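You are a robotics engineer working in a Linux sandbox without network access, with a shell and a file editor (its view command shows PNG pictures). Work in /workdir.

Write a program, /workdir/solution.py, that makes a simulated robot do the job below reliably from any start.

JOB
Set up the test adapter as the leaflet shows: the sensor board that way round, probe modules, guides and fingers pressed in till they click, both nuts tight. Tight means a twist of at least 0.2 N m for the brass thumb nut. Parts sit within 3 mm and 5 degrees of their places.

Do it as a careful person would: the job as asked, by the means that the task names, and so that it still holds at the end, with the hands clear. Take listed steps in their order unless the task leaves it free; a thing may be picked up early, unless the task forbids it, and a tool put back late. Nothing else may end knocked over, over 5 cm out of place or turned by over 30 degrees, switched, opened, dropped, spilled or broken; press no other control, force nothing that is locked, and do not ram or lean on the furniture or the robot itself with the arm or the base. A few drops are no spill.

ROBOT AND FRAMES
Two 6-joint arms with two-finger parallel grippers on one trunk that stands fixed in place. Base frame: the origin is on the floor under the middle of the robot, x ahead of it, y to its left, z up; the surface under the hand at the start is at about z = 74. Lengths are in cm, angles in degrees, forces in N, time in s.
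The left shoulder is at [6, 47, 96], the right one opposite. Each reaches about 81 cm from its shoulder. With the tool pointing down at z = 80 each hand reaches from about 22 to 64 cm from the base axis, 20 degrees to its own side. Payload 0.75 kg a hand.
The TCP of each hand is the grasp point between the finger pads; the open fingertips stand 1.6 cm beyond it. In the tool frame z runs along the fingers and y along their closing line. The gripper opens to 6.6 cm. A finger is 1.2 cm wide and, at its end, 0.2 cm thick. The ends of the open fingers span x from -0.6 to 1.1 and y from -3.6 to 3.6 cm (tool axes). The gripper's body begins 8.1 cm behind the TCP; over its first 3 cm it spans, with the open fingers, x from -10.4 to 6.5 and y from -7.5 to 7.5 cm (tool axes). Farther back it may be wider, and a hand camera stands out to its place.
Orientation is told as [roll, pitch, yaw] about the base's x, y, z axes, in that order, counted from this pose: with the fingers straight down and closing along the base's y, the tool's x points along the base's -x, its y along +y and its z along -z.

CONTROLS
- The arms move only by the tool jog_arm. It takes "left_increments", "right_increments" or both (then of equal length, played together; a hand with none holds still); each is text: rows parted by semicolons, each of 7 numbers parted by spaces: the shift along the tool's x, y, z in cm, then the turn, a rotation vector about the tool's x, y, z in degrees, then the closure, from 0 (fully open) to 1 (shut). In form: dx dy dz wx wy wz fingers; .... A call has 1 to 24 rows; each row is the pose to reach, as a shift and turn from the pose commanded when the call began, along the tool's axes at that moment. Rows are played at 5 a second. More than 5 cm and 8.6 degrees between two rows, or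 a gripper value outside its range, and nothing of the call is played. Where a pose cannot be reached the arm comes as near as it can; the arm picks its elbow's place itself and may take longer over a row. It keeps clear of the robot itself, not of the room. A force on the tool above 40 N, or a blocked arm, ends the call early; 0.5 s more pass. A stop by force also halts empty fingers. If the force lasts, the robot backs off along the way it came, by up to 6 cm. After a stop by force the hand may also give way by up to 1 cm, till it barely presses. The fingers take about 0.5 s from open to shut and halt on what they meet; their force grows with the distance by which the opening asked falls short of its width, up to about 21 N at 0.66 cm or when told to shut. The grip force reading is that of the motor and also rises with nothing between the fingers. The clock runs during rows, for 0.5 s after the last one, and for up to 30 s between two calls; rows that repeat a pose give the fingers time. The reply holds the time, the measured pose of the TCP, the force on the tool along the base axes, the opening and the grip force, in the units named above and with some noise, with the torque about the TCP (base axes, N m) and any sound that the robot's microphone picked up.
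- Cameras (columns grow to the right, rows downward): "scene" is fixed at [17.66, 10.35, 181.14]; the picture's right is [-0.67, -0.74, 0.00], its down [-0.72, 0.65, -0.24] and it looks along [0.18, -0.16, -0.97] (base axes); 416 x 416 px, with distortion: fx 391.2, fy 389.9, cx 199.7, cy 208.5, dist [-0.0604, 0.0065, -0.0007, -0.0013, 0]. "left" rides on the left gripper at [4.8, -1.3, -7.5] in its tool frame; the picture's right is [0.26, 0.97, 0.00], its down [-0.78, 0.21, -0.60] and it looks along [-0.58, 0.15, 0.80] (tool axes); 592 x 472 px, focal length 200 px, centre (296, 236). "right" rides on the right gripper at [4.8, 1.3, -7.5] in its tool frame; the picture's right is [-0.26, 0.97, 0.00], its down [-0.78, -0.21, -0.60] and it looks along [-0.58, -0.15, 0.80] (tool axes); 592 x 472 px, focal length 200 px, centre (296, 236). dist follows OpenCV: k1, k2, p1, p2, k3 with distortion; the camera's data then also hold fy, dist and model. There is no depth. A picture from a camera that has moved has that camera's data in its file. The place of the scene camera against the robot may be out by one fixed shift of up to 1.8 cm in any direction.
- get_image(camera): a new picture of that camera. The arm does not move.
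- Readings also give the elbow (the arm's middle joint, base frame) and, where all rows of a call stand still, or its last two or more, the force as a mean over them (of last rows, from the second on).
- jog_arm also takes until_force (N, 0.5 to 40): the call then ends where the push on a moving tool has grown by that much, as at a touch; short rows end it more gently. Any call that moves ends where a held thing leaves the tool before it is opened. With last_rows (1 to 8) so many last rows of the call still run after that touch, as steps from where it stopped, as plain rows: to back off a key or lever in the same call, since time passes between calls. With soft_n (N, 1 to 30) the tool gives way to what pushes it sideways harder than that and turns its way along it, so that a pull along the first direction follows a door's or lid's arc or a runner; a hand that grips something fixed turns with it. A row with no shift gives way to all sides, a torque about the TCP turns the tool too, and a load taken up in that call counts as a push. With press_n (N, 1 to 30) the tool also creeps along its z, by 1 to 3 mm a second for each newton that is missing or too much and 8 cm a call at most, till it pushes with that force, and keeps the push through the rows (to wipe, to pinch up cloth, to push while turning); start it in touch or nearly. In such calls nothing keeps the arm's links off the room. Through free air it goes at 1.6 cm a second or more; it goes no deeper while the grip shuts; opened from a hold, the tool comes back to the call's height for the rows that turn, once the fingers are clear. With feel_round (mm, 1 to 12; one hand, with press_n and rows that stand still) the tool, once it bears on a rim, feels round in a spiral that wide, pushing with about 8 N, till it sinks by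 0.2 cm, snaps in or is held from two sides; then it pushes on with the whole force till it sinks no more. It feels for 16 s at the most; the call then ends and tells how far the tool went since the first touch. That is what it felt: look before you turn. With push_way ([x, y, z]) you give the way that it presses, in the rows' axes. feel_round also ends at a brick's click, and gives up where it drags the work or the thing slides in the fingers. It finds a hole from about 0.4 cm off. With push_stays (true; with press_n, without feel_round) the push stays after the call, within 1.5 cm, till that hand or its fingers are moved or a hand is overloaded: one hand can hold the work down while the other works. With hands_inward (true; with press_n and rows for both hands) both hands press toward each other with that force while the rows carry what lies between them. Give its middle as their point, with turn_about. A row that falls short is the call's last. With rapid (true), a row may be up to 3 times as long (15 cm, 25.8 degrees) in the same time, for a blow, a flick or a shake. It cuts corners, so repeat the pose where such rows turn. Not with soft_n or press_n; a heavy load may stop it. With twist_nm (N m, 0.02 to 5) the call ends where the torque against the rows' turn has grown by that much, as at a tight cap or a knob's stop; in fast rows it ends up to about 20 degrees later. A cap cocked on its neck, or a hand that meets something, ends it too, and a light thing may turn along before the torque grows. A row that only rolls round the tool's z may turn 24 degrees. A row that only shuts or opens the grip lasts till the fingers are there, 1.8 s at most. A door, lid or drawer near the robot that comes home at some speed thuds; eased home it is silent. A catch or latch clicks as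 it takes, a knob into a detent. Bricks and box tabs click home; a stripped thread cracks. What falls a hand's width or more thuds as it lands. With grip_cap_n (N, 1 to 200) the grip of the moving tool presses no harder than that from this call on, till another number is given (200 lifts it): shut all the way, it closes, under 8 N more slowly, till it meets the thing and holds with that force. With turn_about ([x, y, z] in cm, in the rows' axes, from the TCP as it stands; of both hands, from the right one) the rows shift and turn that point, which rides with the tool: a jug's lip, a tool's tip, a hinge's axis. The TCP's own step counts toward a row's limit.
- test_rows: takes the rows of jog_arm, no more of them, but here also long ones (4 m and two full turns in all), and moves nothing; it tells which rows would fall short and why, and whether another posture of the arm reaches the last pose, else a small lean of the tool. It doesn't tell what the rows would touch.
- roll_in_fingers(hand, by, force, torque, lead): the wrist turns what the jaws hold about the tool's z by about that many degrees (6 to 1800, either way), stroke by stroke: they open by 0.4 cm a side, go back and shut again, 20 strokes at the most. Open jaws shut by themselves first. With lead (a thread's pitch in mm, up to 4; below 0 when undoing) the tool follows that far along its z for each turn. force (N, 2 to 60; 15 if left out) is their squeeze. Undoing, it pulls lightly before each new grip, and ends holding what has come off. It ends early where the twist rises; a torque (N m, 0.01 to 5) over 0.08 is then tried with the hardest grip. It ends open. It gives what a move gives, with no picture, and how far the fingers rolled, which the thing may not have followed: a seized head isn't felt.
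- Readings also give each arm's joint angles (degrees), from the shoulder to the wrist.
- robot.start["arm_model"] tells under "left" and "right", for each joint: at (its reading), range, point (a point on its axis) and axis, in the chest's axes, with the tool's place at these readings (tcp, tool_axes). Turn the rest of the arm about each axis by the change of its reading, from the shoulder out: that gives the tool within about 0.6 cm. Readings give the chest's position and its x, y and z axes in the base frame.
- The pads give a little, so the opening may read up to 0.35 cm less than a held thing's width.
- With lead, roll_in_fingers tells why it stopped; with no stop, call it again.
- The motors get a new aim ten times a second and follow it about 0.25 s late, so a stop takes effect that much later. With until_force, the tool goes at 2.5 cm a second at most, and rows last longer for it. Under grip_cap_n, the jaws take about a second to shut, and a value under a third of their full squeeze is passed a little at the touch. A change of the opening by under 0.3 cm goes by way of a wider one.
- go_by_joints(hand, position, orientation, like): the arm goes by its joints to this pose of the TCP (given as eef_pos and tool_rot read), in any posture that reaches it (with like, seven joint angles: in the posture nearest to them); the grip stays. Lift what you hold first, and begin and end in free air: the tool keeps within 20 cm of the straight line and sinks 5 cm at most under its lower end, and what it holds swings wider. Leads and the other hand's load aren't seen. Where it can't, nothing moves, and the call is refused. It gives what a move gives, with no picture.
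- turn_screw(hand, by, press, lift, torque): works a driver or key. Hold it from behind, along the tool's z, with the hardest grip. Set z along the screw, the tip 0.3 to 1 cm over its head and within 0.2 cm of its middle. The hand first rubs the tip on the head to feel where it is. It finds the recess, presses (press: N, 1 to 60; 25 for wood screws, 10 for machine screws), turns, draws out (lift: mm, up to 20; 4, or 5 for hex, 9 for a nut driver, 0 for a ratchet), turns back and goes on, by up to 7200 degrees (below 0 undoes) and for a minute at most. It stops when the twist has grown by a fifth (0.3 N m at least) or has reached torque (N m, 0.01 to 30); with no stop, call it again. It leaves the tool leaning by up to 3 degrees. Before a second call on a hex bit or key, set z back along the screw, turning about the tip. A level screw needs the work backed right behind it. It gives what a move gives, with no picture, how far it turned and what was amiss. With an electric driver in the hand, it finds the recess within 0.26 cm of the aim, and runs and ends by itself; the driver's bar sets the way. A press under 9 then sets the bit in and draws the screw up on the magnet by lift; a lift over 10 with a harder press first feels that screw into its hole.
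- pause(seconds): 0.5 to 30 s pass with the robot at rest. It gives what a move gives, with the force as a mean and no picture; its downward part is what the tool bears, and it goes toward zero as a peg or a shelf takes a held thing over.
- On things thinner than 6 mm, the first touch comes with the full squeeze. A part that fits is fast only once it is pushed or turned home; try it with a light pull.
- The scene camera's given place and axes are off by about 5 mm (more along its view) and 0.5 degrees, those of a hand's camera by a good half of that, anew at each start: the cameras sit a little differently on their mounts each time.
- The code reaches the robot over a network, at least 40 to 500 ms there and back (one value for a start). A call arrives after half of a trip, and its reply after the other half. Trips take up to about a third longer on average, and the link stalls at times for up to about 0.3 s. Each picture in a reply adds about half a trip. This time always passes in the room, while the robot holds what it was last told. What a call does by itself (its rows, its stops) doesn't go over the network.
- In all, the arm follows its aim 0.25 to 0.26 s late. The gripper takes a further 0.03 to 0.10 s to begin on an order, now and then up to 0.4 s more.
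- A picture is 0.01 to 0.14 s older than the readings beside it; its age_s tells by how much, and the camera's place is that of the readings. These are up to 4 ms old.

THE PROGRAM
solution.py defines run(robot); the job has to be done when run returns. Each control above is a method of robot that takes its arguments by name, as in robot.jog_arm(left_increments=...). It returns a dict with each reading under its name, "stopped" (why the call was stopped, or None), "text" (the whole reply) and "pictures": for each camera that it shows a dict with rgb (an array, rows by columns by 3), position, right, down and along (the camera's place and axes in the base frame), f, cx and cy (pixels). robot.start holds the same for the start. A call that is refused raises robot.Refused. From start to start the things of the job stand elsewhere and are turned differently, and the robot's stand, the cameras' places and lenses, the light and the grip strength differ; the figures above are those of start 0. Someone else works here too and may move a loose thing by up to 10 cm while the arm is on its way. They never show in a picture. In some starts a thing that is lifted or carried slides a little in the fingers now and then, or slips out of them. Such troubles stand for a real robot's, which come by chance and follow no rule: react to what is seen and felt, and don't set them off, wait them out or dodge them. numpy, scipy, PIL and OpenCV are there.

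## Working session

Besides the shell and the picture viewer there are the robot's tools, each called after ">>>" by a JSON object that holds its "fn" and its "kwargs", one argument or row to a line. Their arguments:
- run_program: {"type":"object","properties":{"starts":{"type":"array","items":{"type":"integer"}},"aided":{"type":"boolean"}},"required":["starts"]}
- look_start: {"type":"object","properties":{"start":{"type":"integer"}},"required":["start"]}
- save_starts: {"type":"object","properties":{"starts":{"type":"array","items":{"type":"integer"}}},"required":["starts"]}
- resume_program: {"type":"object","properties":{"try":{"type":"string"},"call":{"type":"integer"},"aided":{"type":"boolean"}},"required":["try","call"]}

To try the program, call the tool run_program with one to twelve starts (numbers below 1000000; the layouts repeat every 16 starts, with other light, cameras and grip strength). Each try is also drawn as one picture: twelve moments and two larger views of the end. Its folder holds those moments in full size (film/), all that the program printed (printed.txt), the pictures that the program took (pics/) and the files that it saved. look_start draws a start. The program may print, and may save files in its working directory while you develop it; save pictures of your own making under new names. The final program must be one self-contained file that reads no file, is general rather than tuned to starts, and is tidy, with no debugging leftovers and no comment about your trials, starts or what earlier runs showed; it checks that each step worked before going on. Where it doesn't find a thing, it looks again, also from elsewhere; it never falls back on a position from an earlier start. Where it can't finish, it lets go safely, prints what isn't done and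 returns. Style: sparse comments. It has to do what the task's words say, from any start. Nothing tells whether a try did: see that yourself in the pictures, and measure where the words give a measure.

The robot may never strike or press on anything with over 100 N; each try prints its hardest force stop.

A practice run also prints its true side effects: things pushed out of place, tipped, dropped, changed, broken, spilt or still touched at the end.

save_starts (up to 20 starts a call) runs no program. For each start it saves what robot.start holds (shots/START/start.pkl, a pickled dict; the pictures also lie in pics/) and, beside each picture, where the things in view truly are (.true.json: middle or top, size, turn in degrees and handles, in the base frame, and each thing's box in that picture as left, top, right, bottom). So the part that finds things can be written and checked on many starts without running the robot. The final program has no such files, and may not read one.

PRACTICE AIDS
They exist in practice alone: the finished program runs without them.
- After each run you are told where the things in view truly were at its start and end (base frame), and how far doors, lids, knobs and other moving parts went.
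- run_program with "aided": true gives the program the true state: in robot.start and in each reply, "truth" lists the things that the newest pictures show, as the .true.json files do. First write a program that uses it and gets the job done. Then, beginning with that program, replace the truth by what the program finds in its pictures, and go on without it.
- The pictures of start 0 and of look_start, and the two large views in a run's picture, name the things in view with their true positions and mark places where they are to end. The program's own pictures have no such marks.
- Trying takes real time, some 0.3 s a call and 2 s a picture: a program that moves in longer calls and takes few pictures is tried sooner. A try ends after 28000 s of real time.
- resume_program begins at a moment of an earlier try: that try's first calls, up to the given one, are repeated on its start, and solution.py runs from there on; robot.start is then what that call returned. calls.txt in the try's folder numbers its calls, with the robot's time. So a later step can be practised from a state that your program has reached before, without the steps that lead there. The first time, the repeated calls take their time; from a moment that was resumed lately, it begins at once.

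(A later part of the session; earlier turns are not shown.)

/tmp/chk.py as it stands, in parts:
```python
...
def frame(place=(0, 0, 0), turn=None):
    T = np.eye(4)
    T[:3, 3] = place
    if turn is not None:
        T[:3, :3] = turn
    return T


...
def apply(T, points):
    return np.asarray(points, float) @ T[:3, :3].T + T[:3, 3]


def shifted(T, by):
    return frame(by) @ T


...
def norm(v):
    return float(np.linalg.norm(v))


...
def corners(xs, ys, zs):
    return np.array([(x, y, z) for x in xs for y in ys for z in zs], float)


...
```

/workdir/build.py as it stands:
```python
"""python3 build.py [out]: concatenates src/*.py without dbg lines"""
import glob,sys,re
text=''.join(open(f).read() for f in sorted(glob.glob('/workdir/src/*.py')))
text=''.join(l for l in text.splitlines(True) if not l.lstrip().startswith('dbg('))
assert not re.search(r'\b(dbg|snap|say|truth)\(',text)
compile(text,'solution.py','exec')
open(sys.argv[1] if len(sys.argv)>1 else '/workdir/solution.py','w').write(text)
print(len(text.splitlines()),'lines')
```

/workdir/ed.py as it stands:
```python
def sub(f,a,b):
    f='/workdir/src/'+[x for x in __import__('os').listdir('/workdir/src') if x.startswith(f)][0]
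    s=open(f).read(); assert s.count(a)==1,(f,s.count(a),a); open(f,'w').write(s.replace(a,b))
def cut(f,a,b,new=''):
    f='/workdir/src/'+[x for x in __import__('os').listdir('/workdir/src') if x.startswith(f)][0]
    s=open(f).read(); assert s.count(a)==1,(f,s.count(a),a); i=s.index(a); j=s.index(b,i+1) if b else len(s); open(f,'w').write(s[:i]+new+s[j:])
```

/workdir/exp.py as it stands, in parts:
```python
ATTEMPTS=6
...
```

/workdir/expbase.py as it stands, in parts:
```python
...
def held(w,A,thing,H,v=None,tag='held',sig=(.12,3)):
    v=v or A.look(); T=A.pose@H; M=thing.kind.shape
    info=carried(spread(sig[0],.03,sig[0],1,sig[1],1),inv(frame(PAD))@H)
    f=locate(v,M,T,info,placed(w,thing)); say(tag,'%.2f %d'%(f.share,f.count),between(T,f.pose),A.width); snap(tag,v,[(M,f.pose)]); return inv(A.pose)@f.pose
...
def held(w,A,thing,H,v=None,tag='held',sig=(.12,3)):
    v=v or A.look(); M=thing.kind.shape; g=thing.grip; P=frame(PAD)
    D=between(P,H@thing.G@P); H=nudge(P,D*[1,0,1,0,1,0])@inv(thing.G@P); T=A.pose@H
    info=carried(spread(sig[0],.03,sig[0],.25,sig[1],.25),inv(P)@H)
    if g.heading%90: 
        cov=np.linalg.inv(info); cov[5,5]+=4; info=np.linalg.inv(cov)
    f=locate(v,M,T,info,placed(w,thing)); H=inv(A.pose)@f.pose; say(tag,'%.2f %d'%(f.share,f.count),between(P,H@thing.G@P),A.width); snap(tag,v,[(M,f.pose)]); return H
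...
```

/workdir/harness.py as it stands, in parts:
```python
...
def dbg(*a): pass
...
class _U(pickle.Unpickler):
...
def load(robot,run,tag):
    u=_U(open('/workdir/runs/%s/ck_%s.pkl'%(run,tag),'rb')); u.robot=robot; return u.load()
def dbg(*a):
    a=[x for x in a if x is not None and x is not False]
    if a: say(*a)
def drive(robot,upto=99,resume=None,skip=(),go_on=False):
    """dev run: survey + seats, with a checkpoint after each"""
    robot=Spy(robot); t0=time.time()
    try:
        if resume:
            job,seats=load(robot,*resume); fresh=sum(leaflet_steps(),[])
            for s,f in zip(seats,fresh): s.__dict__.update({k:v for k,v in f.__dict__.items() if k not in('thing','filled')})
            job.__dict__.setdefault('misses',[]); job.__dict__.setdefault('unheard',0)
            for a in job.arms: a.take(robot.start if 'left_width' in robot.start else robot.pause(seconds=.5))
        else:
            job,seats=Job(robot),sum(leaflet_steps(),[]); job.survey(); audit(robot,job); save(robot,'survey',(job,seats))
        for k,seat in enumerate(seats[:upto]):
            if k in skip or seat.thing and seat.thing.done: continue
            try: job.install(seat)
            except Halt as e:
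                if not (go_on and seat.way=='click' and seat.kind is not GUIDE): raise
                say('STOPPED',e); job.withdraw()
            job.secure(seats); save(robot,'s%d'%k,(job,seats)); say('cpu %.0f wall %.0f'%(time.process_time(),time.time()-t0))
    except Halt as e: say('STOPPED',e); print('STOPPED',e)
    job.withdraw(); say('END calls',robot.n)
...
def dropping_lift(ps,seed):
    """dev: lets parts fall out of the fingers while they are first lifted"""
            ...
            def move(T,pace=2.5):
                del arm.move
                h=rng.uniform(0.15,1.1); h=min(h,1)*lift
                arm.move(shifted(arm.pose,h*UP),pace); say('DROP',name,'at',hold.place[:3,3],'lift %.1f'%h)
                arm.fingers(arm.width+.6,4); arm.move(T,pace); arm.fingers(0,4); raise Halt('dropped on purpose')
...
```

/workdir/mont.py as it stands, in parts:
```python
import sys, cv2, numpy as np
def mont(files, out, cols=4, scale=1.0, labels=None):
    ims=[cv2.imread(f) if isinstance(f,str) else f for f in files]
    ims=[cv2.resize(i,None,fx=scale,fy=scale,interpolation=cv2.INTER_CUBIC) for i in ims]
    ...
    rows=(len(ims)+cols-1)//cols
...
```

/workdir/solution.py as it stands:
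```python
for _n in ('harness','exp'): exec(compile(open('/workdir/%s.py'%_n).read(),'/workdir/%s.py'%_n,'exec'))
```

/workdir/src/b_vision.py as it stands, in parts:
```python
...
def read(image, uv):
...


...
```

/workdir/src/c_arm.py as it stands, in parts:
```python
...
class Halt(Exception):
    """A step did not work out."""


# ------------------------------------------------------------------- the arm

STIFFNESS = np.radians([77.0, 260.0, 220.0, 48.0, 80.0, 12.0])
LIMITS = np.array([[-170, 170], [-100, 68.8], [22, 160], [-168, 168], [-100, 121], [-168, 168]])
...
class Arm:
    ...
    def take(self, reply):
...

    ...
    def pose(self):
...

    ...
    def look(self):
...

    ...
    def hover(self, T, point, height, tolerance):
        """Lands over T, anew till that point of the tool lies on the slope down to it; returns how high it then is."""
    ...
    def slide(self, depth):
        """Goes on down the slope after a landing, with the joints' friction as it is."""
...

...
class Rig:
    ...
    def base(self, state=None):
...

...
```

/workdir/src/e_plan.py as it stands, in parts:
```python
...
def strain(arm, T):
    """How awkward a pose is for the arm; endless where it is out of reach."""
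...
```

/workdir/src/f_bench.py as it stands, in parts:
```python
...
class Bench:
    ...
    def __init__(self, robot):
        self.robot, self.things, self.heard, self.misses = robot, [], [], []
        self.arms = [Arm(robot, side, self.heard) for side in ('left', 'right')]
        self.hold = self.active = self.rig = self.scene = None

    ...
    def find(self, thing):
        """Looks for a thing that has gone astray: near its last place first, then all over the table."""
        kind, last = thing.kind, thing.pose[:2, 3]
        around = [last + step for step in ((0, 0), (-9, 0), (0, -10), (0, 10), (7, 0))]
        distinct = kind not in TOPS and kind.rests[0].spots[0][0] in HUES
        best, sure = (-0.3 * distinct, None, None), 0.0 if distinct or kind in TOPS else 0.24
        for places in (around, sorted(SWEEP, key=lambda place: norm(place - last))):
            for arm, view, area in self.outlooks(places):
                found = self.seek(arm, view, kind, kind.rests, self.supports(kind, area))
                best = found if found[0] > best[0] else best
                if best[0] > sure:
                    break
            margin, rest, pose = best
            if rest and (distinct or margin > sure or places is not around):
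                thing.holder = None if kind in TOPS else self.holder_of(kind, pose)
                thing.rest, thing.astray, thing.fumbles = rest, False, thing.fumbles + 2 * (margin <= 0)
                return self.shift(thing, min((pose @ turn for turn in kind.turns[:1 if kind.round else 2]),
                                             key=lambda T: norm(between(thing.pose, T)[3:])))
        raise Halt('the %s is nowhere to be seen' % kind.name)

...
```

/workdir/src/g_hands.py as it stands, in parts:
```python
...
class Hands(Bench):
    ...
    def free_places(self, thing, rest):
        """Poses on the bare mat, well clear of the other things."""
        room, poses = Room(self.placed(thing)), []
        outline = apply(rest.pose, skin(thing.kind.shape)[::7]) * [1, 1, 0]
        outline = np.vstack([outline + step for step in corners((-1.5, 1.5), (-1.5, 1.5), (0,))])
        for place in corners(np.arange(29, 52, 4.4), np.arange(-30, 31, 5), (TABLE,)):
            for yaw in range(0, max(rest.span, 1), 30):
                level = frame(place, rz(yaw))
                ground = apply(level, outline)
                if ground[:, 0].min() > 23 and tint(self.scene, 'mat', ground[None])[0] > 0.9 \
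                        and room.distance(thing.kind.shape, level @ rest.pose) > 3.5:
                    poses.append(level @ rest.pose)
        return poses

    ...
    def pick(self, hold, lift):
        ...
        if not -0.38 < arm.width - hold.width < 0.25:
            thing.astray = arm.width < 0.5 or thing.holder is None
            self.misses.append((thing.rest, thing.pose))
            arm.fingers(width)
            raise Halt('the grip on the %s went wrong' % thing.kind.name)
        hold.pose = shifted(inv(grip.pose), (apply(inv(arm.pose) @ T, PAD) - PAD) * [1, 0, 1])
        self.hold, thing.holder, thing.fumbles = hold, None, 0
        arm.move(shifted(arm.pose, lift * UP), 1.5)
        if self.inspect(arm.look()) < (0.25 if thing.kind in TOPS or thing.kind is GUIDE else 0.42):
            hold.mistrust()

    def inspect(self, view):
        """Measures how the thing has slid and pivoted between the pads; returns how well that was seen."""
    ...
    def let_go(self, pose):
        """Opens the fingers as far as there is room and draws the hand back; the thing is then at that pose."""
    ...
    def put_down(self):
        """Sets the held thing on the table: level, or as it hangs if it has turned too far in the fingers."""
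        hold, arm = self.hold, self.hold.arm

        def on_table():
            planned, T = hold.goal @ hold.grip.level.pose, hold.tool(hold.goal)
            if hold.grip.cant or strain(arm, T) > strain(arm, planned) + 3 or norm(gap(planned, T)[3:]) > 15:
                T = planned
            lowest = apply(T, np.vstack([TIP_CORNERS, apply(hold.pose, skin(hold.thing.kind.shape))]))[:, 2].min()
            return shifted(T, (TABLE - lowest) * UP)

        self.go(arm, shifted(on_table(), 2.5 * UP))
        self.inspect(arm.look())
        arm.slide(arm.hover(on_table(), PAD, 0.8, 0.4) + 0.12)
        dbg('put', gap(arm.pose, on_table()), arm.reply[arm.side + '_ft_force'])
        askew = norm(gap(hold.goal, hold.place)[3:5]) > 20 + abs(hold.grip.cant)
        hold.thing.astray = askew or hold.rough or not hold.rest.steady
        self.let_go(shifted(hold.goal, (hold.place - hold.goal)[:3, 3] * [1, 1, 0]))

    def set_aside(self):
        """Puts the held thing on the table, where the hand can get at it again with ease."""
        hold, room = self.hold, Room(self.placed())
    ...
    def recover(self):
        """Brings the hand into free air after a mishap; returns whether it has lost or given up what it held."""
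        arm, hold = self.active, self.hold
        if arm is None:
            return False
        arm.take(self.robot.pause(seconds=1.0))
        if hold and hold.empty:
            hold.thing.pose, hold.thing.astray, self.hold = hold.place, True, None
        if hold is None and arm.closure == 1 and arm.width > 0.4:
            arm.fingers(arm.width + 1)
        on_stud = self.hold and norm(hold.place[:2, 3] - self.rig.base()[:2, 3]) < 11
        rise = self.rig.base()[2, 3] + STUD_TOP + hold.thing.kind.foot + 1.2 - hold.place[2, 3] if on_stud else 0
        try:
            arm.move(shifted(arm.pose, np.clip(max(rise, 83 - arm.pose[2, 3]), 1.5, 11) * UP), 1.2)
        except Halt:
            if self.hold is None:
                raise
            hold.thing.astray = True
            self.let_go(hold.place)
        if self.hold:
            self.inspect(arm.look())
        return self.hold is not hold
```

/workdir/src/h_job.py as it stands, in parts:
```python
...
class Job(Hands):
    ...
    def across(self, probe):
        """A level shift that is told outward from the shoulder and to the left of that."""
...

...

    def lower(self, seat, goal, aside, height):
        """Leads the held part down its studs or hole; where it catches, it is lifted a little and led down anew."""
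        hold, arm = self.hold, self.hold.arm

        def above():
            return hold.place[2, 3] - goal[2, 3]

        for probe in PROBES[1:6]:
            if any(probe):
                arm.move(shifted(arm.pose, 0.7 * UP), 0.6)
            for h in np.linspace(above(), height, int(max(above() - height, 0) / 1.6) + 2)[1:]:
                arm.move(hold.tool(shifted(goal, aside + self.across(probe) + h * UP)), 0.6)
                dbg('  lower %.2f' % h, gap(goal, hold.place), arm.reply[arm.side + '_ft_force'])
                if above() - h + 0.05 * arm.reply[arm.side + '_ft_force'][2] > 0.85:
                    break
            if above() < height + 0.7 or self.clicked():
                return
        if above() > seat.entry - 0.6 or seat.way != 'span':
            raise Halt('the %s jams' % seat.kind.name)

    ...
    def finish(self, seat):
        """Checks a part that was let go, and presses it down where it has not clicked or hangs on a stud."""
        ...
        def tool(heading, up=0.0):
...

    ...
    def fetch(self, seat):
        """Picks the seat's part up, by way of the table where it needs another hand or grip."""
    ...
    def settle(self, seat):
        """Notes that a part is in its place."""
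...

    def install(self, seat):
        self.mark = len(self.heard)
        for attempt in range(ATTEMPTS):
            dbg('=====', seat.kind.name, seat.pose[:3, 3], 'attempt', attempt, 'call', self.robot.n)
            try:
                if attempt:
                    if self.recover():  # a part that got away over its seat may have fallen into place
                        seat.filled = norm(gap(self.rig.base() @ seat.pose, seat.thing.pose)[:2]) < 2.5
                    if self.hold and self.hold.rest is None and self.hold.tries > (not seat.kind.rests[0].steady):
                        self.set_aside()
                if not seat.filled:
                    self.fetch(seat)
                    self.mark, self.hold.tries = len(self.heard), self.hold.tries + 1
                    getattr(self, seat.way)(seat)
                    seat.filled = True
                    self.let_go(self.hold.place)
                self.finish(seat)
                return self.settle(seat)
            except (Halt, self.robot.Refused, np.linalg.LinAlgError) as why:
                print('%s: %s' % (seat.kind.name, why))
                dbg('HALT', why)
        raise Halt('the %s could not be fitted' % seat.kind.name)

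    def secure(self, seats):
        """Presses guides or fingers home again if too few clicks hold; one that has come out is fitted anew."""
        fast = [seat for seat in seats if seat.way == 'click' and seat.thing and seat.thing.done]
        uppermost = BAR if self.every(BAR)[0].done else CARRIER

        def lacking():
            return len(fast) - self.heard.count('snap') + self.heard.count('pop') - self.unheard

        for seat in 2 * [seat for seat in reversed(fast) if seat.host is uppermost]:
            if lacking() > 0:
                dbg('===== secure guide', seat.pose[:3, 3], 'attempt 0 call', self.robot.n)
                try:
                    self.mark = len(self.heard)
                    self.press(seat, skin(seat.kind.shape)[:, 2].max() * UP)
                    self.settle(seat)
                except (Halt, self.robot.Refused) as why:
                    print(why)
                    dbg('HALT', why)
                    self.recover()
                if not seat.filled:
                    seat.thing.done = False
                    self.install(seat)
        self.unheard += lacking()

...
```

```bash
cd /workdir; cat ld.py; cat > t71.py <<'E'
import pickle
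exec(open('harness.py').read())
def calls(run):
    f=open('runs/%s/log.pkl'%run,'rb'); out=[]
    try:
        while True: out.append(pickle.load(f))
    except Exception as e: pass
    return out
import os
for run,ns in (('060_start322',(121,122,123,129,134)),('060_start330',(203,204,205,631,632,633,634,635,636))):
    if not os.path.exists('runs/%s/log.pkl'%run): print('no log',run); continue
    C=calls(run)
    for n in ns:
        name,kw,r=C[n]
        print(run,n,name,r.get('right_joint angles'),r.get('right_eef_pos'),r.get('right_tool_rot'),r.get('right_elbow'),r.get('right_width'))
E
python3 t71.py; ls -la runs/060_start322 runs/060_start330 | head -40
```

```text
import pickle, numpy as np, cv2
from mont import mont
np.set_printoptions(precision=2,suppress=True,linewidth=170)
def logs():
    D={}
    for n,s,r,p in pickle.load(open('/workdir/runs/005_start0/log.pkl','rb')): D['a'+n]=(s,r,p)
    for n,s,r,p in pickle.load(open('/workdir/runs/006_start0/log.pkl','rb'))[0]: D[n]=(s,r,p)
    return D
def crop(im,x,y,w,h,s,gam=1,grid=0):
    c=im[max(y,0):y+h,max(x,0):x+w,::-1]
    if gam!=1: c=(255*(c/255.)**gam).astype(np.uint8)
    c=cv2.resize(c,None,fx=s,fy=s,interpolation=cv2.INTER_CUBIC)
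    return c
060_start322 121 jog_arm [43.9, 15.2, 0.0, 125.8, -30.0, 7.8, -36.6] [37.99, -18.11, 83.18] [-31.1, -9.3, 111.7] [15.75, -37.71, 123.22] 1.38
060_start322 122 jog_arm [50.1, 25.7, 0.0, 146.2, -12.8, -44.9, 3.2] [28.09, -15.72, 78.64] [1.4, -52.8, 59.7] [17.94, -32.83, 120.32] 1.38
060_start322 123 pause [50.1, 25.8, 0.0, 146.2, -12.8, -44.9, 3.2] [28.11, -15.69, 78.65] [1.4, -52.8, 59.7] [17.94, -32.83, 120.32] 1.38
060_start322 129 jog_arm [50.0, 25.7, 0.0, 145.6, -12.5, -43.3, 2.9] [28.35, -15.74, 78.45] [0.7, -51.8, 60.0] [17.89, -32.88, 120.63] 1.38
060_start322 134 jog_arm [50.3, 25.3, 0.0, 146.0, -12.4, -43.7, 3.1] [28.14, -15.73, 78.65] [1.1, -52.2, 59.7] [17.5, -33.14, 120.5] 1.38
060_start330 203 jog_arm [38.5, 21.5, 0.0, 107.1, -26.0, 35.4, 33.5] [45.34, -22.22, 84.73] [-10.5, -21.5, 26.1] [18.99, -36.82, 121.7] 0.52
060_start330 204 jog_arm [44.1, 67.8, 0.0, 22.7, -21.3, 72.7, 46.5] [58.08, -6.15, 83.69] [-3.5, -26.7, 1.7] [27.56, -25.99, 101.88] 0.52
060_start330 205 pause [44.1, 67.8, 0.0, 22.7, -21.3, 72.6, 46.5] [58.07, -6.15, 83.66] [-3.5, -26.7, 1.7] [27.56, -25.99, 101.88] 0.52
060_start330 631 jog_arm [33.6, 67.7, 0.0, 26.1, -2.0, 88.4, 10.5] [55.69, -14.81, 79.98] [-2.4, 1.7, 23.1] [30.81, -30.21, 102.09] 0.02
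060_start330 632 pause [33.6, 67.6, 0.0, 26.3, -2.0, 88.3, 10.5] [55.67, -14.82, 79.94] [-2.4, 1.7, 23.1] [30.81, -30.21, 102.09] 0.02
060_start330 633 go_by_joints [33.6, 67.5, 0.0, 26.0, -2.0, 88.6, 10.5] [55.74, -14.78, 80.26] [-2.3, 1.5, 23.1] [31.3, -30.62, 101.96] 0.02
060_start330 634 jog_arm [33.6, 66.0, 0.0, 20.6, -1.8, 93.8, 10.5] [56.0, -14.47, 84.59] [-1.9, 0.0, 23.0] [30.7, -30.27, 102.79] 0.02
060_start330 635 jog_arm [33.7, 65.6, 0.0, 19.2, -1.9, 94.5, 10.5] [56.21, -14.34, 85.72] [-1.7, -1.1, 22.9] [30.61, -30.36, 102.75] 6.55
060_start330 636 jog_arm [33.7, 65.6, 0.0, 19.7, -1.9, 94.3, 10.5] [56.16, -14.4, 85.46] [-1.8, -0.8, 23.0] [30.61, -30.36, 102.75] 6.55
runs/060_start322:
total 224056
drwxr-xr-x   5 agent agent      4096 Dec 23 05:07 .
drwxr-xr-x 158 agent agent      4096 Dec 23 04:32 ..
-rw-r--r--   1 agent agent     22515 Jan  1  1970 calls.txt
-rw-r--r--   1 agent agent   2798489 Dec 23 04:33 ck_s0.pkl
-rw-r--r--   1 agent agent   2798498 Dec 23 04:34 ck_s1.pkl
-rw-r--r--   1 agent agent   2798543 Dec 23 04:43 ck_s10.pkl
-rw-r--r--   1 agent agent   2798547 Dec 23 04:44 ck_s11.pkl
-rw-r--r--   1 agent agent   2798540 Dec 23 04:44 ck_s12.pkl
-rw-r--r--   1 agent agent   2798548 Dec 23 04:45 ck_s13.pkl
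-rw-r--r--   1 agent agent   2798549 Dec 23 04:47 ck_s14.pkl
-rw-r--r--   1 agent agent   2799404 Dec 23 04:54 ck_s15.pkl
-rw-r--r--   1 agent agent   2800114 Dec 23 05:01 ck_s16.pkl
-rw-r--r--   1 agent agent   2800119 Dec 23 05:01 ck_s17.pkl
-rw-r--r--   1 agent agent   2800125 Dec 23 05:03 ck_s18.pkl
-rw-r--r--   1 agent agent   2800132 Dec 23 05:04 ck_s19.pkl
-rw-r--r--   1 agent agent   2798501 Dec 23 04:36 ck_s2.pkl
-rw-r--r--   1 agent agent   2798502 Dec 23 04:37 ck_s3.pkl
-rw-r--r--   1 agent agent   2798513 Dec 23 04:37 ck_s4.pkl
-rw-r--r--   1 agent agent   2798517 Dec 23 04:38 ck_s5.pkl
-rw-r--r--   1 agent agent   2798518 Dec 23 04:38 ck_s6.pkl
-rw-r--r--   1 agent agent   2798530 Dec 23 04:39 ck_s7.pkl
-rw-r--r--   1 agent agent   2798534 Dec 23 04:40 ck_s8.pkl
-rw-r--r--   1 agent agent   2798534 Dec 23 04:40 ck_s9.pkl
-rw-r--r--   1 agent agent   2798434 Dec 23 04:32 ck_survey.pkl
drwxr-xr-x   2 agent agent      4096 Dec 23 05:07 film
-rw-r--r--   1 agent agent    964346 Jan  1  1970 film.png
-rw-r--r--   1 agent agent 164777711 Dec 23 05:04 log.pkl
-rw-r--r--   1 agent agent   4702080 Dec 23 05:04 obs.log
-rw-r--r--   1 agent agent     67129 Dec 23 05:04 out.txt
drwxr-xr-x   2 agent agent     20480 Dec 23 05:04 pics
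-rw-r--r--   1 agent agent       485 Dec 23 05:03 printed.txt
drwxr-xr-x   2 agent agent      4096 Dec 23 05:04 s
-rw-r--r--   1 agent agent       104 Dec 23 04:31 solution.py

runs/060_start330:
total 231804
drwxr-xr-x   5 agent agent      4096 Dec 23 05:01 .
drwxr-xr-x 158 agent agent      4096 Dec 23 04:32 ..
```

```bash
cd /workdir; cat > t71.py <<'E'
import pickle
exec(open('harness.py').read())
def calls(run):
    f=open('runs/%s/log.pkl'%run,'rb'); out=[]
    try:
        while True: out.append(pickle.load(f))
    except Exception as e: pass
    return out
run='060_start330'
C=calls(run)
job,seats=load(None,run,'s11')
a=job.arms[1]
print(job.rig.base()@seats[12].pose)
for n in range(622,640):
    name,kw,r=C[n]
    if 'right_joint angles' in r:
        a.take(r); print(n,name,r.get('right_joint angles'),a.pose[:3,3],r.get('right_width'),r.get('right_ft_force'), [t['centre'] for t in r.get('truth') or [] if 'tall' in t['name']])
    else: print(n,name,[t['centre'] for t in r.get('truth') or [] if 'tall' in t['name']])
E
python3 t71.py
```

```text
[[  1.     0.01   0.    58.13]
 [ -0.01   1.     0.   -14.2 ]
 [  0.     0.     1.    78.79]
 [  0.     0.     0.     1.  ]]
622 jog_arm [33.9, 53.5, 0.0, 39.4, -3.2, 74.4, 11.3] [ 57.78 -14.42  88.06] 1.58 [-9.8, -6.9, 2.3] [[46.6, 8.5, 75.5], [58.2, -13.9, 86.0]]
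623 jog_arm [34.2, 54.0, 0.0, 36.0, -2.8, 77.3, 11.4] [ 57.62 -13.93  89.39] 1.58 [-14.4, -10.1, -2.0] [[46.6, 8.5, 75.5], [58.1, -13.4, 87.4]]
624 jog_arm [34.0, 52.6, 0.0, 39.2, -3.5, 74.3, 11.4] [ 57.98 -14.33  89.16] 1.58 [15.8, 10.7, 0.9] [[46.6, 8.5, 75.5], [58.4, -13.8, 87.1]]
625 jog_arm [34.2, 53.1, 0.0, 37.8, -3.0, 76.0, 11.5] [ 57.61 -14.04  89.33] 1.58 [-14.0, -10.1, -2.0] [[46.6, 8.5, 75.5], [58.1, -13.5, 87.3]]
626 jog_arm [34.0, 53.3, 0.0, 39.7, -3.4, 74.0, 11.4] [ 57.8  -14.42  88.1 ] 1.58 [1.7, 0.6, 2.2] [[46.6, 8.5, 75.5], [58.2, -13.9, 86.1]]
627 jog_arm [34.3, 53.4, 0.0, 37.3, -3.0, 76.5, 11.6] [ 57.52 -13.98  89.27] 1.58 [-14.9, -9.9, -2.7] [[46.6, 8.5, 75.5], [57.9, -13.5, 87.2]]
628 jog_arm [34.0, 53.5, 0.0, 39.3, -3.5, 74.2, 11.5] [ 57.84 -14.39  88.08] 1.58 [3.0, 1.9, 2.9] [[46.6, 8.5, 75.5], [58.3, -13.9, 86.1]]
629 jog_arm [34.0, 53.6, 0.0, 40.1, -3.5, 73.2, 11.5] [ 57.86 -14.33  87.63] 1.58 [3.4, 2.7, 3.5] [[46.6, 8.5, 75.5], [58.3, -13.8, 85.6]]
630 get_image [[46.6, 8.5, 75.5], [58.3, -13.8, 85.6]]
631 jog_arm [33.6, 67.7, 0.0, 26.1, -2.0, 88.4, 10.5] [ 55.32 -15.85  80.19] 0.02 [16.3, 10.3, -3.1] [[46.6, 8.5, 75.5], [58.5, -13.8, 80.3]]
632 pause [33.6, 67.6, 0.0, 26.3, -2.0, 88.3, 10.5] [ 55.3  -15.86  80.15] 0.02 [15.0, 10.0, -2.6] [[46.6, 8.5, 75.5], [58.5, -13.8, 80.3]]
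633 go_by_joints [33.6, 67.5, 0.0, 26.0, -2.0, 88.6, 10.5] [ 55.37 -15.82  80.46] 0.02 [1.3, 1.0, 0.5] [[46.6, 8.5, 75.5], [58.5, -13.8, 80.3]]
634 jog_arm [33.6, 66.0, 0.0, 20.6, -1.8, 93.8, 10.5] [ 55.62 -15.53  84.77] 0.02 [-10.4, -6.3, 8.5] [[46.6, 8.5, 75.5], [58.5, -13.8, 80.3]]
635 jog_arm [33.7, 65.6, 0.0, 19.2, -1.9, 94.5, 10.5] [ 55.83 -15.4   85.88] 6.55 [1.2, -0.5, 3.3] [[46.6, 8.5, 75.5], [58.5, -13.8, 80.3]]
636 jog_arm [33.7, 65.6, 0.0, 19.7, -1.9, 94.3, 10.5] [ 55.78 -15.46  85.63] 6.55 [1.8, 0.8, 3.4] [[46.6, 8.5, 75.5], [58.5, -13.8, 80.3]]
637 pause [33.7, 65.6, 0.0, 19.7, -1.9, 94.3, 10.5] [ 55.77 -15.46  85.61] 6.55 [0.7, -0.1, 3.7] [[46.6, 8.5, 75.5], [58.5, -13.8, 80.3]]
638 go_by_joints [33.7, 66.9, 0.0, 25.3, -1.8, 94.5, 10.5] [ 53.92 -16.61  81.62] 6.55 [16.4, 10.9, -2.6] [[46.6, 8.5, 75.5], [58.5, -13.8, 80.3]]
639 jog_arm [33.7, 65.7, 0.0, 20.9, -1.7, 99.6, 10.3] [ 53.84 -16.56  85.05] 6.55 [-12.6, -8.6, 0.7] [[46.6, 8.5, 75.5], [58.5, -13.8, 80.3]]
```

```bash
cd /workdir; cp -r src src_060; cat > e25.py <<'E'
from ed import *
sub('c_arm','''    """A step did not work out."""
''','''    """A step did not work out."""


class Missing(Halt):
    """A search found nothing."""
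''')
sub('f_bench',"raise Halt('the %s is nowhere to be seen' % kind.name)","raise Missing('the %s is nowhere to be seen' % kind.name)")
sub('f_bench',"self.robot, self.things, self.heard, self.misses = robot, [], [], []","self.robot, self.things, self.heard, self.misses, self.shunned = robot, [], [], [], []")
sub('g_hands','''        for place in corners(np.arange(29, 52, 4.4), np.arange(-30, 31, 5), (TABLE,)):
            for yaw in range(0, max(rest.span, 1), 30):
''','''        places = corners(np.arange(29, 52, 4.4), np.arange(-30, 31, 5), (TABLE,))
        for place in [place for place in places if all(norm(place[:2] - bad) > 3 for bad in self.shunned)]:
            for yaw in range(0, max(rest.span, 1), 30):
''')
cut('g_hands','''        self.go(arm, shifted(on_table(), 2.5 * UP))''','''        dbg('put',''','''        try:
            self.go(arm, shifted(on_table(), 2.5 * UP))
            self.inspect(arm.look())
            arm.slide(arm.hover(on_table(), PAD, 0.8, 0.4) + 0.12)
        except Halt:
            if hold.goal is not None and not hold.empty:
                self.shunned.append(hold.goal[:2, 3])
                hold.goal = None
            raise
''')
sub('h_job','''    def lower(self, seat, goal, aside, height):''','''    def leading(self, T):
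        """The tool's pose for the held part at T; where that strains the arm, the part is left to pivot."""
        hold = self.hold
        exact, planned = hold.tool(T), T @ hold.grip.pose
        pad, turn = frame(apply(exact, PAD)), gap(exact, planned)[3:]
        poses = [pad @ frame(turn=rot(share * turn)) @ inv(pad) @ exact for share in np.linspace(0, 1, 6)]
        return next((pose for pose in poses if strain(hold.arm, pose) < 4 + strain(hold.arm, planned)), poses[-1])

    def lower(self, seat, goal, aside, height):''')
sub('h_job',"arm.move(hold.tool(shifted(goal, aside + self.across(probe) + h * UP)), 0.6)","arm.move(self.leading(shifted(goal, aside + self.across(probe) + h * UP)), 0.6)")
cut('h_job','''    def install(self, seat):''','''    def secure(''','''    def install(self, seat):
        """Fits a part, anew after each mishap; one that was lost close to its seat may have fallen into place."""
        self.mark, lost = len(self.heard), False
        for attempt in range(ATTEMPTS):
            dbg('=====', seat.kind.name, seat.pose[:3, 3], 'attempt', attempt, 'call', self.robot.n)
            try:
                if attempt:
                    self.recover()
                    if lost and self.hold is None:
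                        seat.filled = norm(gap(self.rig.base() @ seat.pose, seat.thing.pose)[:2]) < 4
                    lost = False
                    if self.hold and self.hold.rest is None and self.hold.tries > (not seat.kind.rests[0].steady):
                        self.set_aside()
                if not seat.filled:
                    self.fetch(seat)
                    self.mark, self.hold.tries = len(self.heard), self.hold.tries + 1
                    getattr(self, seat.way)(seat)
                    seat.filled = True
                    self.let_go(self.hold.place)
                self.finish(seat)
                return self.settle(seat)
            except (Halt, self.robot.Refused, np.linalg.LinAlgError) as why:
                print('%s: %s' % (seat.kind.name, why))
                dbg('HALT', why)
                lost = lost or self.hold is not None or isinstance(why, Missing)
        raise Halt('the %s could not be fitted' % seat.kind.name)

''')
sub('g_hands','''        """Brings the hand into free air after a mishap; returns whether it has lost or given up what it held."""
        arm, hold = self.active, self.hold
        if arm is None:
            return False
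''','''        """Brings the hand into free air after a mishap; what it has lost or has to give up is then astray."""
        arm, hold = self.active, self.hold
        if arm is None:
            return
''')
sub('g_hands','''            self.inspect(arm.look())
        return self.hold is not hold''','''            self.inspect(arm.look())''')
E
python3 e25.py; sed -i "s/job.__dict__.setdefault('misses',\[\]);/job.__dict__.setdefault('misses',[]); job.__dict__.setdefault('shunned',[]);/" harness.py; python3 build.py /tmp/b.py; python3 lint.py /tmp/b.py; diff -r src_060 src | head -150; cat exp.py
```

```text
2366 lines
long lines 0
diff -r src_060/c_arm.py src/c_arm.py
29a30,33
> class Missing(Halt):
>     """A search found nothing."""
> 
> 
diff -r src_060/f_bench.py src/f_bench.py
34c34
<         self.robot, self.things, self.heard, self.misses = robot, [], [], []
---
>         self.robot, self.things, self.heard, self.misses, self.shunned = robot, [], [], [], []
268c268
<         raise Halt('the %s is nowhere to be seen' % kind.name)
---
>         raise Missing('the %s is nowhere to be seen' % kind.name)
diff -r src_060/g_hands.py src/g_hands.py
58c58,59
<         for place in corners(np.arange(29, 52, 4.4), np.arange(-30, 31, 5), (TABLE,)):
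---
>         places = corners(np.arange(29, 52, 4.4), np.arange(-30, 31, 5), (TABLE,))
>         for place in [place for place in places if all(norm(place[:2] - bad) > 3 for bad in self.shunned)]:
229,231c230,238
<         self.go(arm, shifted(on_table(), 2.5 * UP))
<         self.inspect(arm.look())
<         arm.slide(arm.hover(on_table(), PAD, 0.8, 0.4) + 0.12)
---
>         try:
>             self.go(arm, shifted(on_table(), 2.5 * UP))
>             self.inspect(arm.look())
>             arm.slide(arm.hover(on_table(), PAD, 0.8, 0.4) + 0.12)
>         except Halt:
>             if hold.goal is not None and not hold.empty:
>                 self.shunned.append(hold.goal[:2, 3])
>                 hold.goal = None
>             raise
250c257
<         """Brings the hand into free air after a mishap; returns whether it has lost or given up what it held."""
---
>         """Brings the hand into free air after a mishap; what it has lost or has to give up is then astray."""
253c260
<             return False
---
>             return
270d276
<         return self.hold is not hold
diff -r src_060/h_job.py src/h_job.py
84a85,92
>     def leading(self, T):
>         """The tool's pose for the held part at T; where that strains the arm, the part is left to pivot."""
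>         hold = self.hold
>         exact, planned = hold.tool(T), T @ hold.grip.pose
>         pad, turn = frame(apply(exact, PAD)), gap(exact, planned)[3:]
>         poses = [pad @ frame(turn=rot(share * turn)) @ inv(pad) @ exact for share in np.linspace(0, 1, 6)]
>         return next((pose for pose in poses if strain(hold.arm, pose) < 4 + strain(hold.arm, planned)), poses[-1])
> 
96c104
<                 arm.move(hold.tool(shifted(goal, aside + self.across(probe) + h * UP)), 0.6)
---
>                 arm.move(self.leading(shifted(goal, aside + self.across(probe) + h * UP)), 0.6)
334c342,343
<         self.mark = len(self.heard)
---
>         """Fits a part, anew after each mishap; one that was lost close to its seat may have fallen into place."""
>         self.mark, lost = len(self.heard), False
339,340c348,351
<                     if self.recover():  # a part that got away over its seat may have fallen into place
<                         seat.filled = norm(gap(self.rig.base() @ seat.pose, seat.thing.pose)[:2]) < 2.5
---
>                     self.recover()
>                     if lost and self.hold is None:
>                         seat.filled = norm(gap(self.rig.base() @ seat.pose, seat.thing.pose)[:2]) < 4
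>                     lost = False
353a365
>                 lost = lost or self.hold is not None or isinstance(why, Missing)
ATTEMPTS=6
def run(robot):
    dropping_lift({'module':.25,'guide':.6,'finger':.6,'carrier':.5,'board':.5,'bar':.5,'':.25},int(abs(robot.start['left_eef_pos'][0]*1000+robot.start['right_eef_pos'][1]*77)))
    drive(robot,go_on=True)
```

```bash
cd /workdir; python3 - <<'E'
import pickle
for r in ('060_start322','060_start330'):
    s=pickle.load(open('runs/%s/log.pkl'%r,'rb'))[2]
    print(int(abs(s['left_eef_pos'][0]*1000+s['right_eef_pos'][1]*77)))
E
df -h /workdir | tail -1; du -sh runs; cat solution.py
```

```text
32375
26567
/dev/vda        252G   27G   55G  33% /
25G	runs
for _n in ('harness','exp'): exec(compile(open('/workdir/%s.py'%_n).read(),'/workdir/%s.py'%_n,'exec'))
```

```bash
cd /workdir; cat > exp.py <<'E'
def run(robot):
    sig=int(abs(robot.start['left_eef_pos'][0]*1000+robot.start['right_eef_pos'][1]*77))
    if sig in (32375,26567):
        dropping_lift({'module':.25,'guide':.6,'finger':.6,'carrier':.5,'board':.5,'bar':.5,'':.25},sig)
        return drive(robot,upto=4 if sig==32375 else 14,go_on=True)
    drive(robot)
E
rm -f runs/05[0-8]*/log.pkl; df -h /workdir | tail -1
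```

```text
/dev/vda        252G   21G   61G  26% /
```

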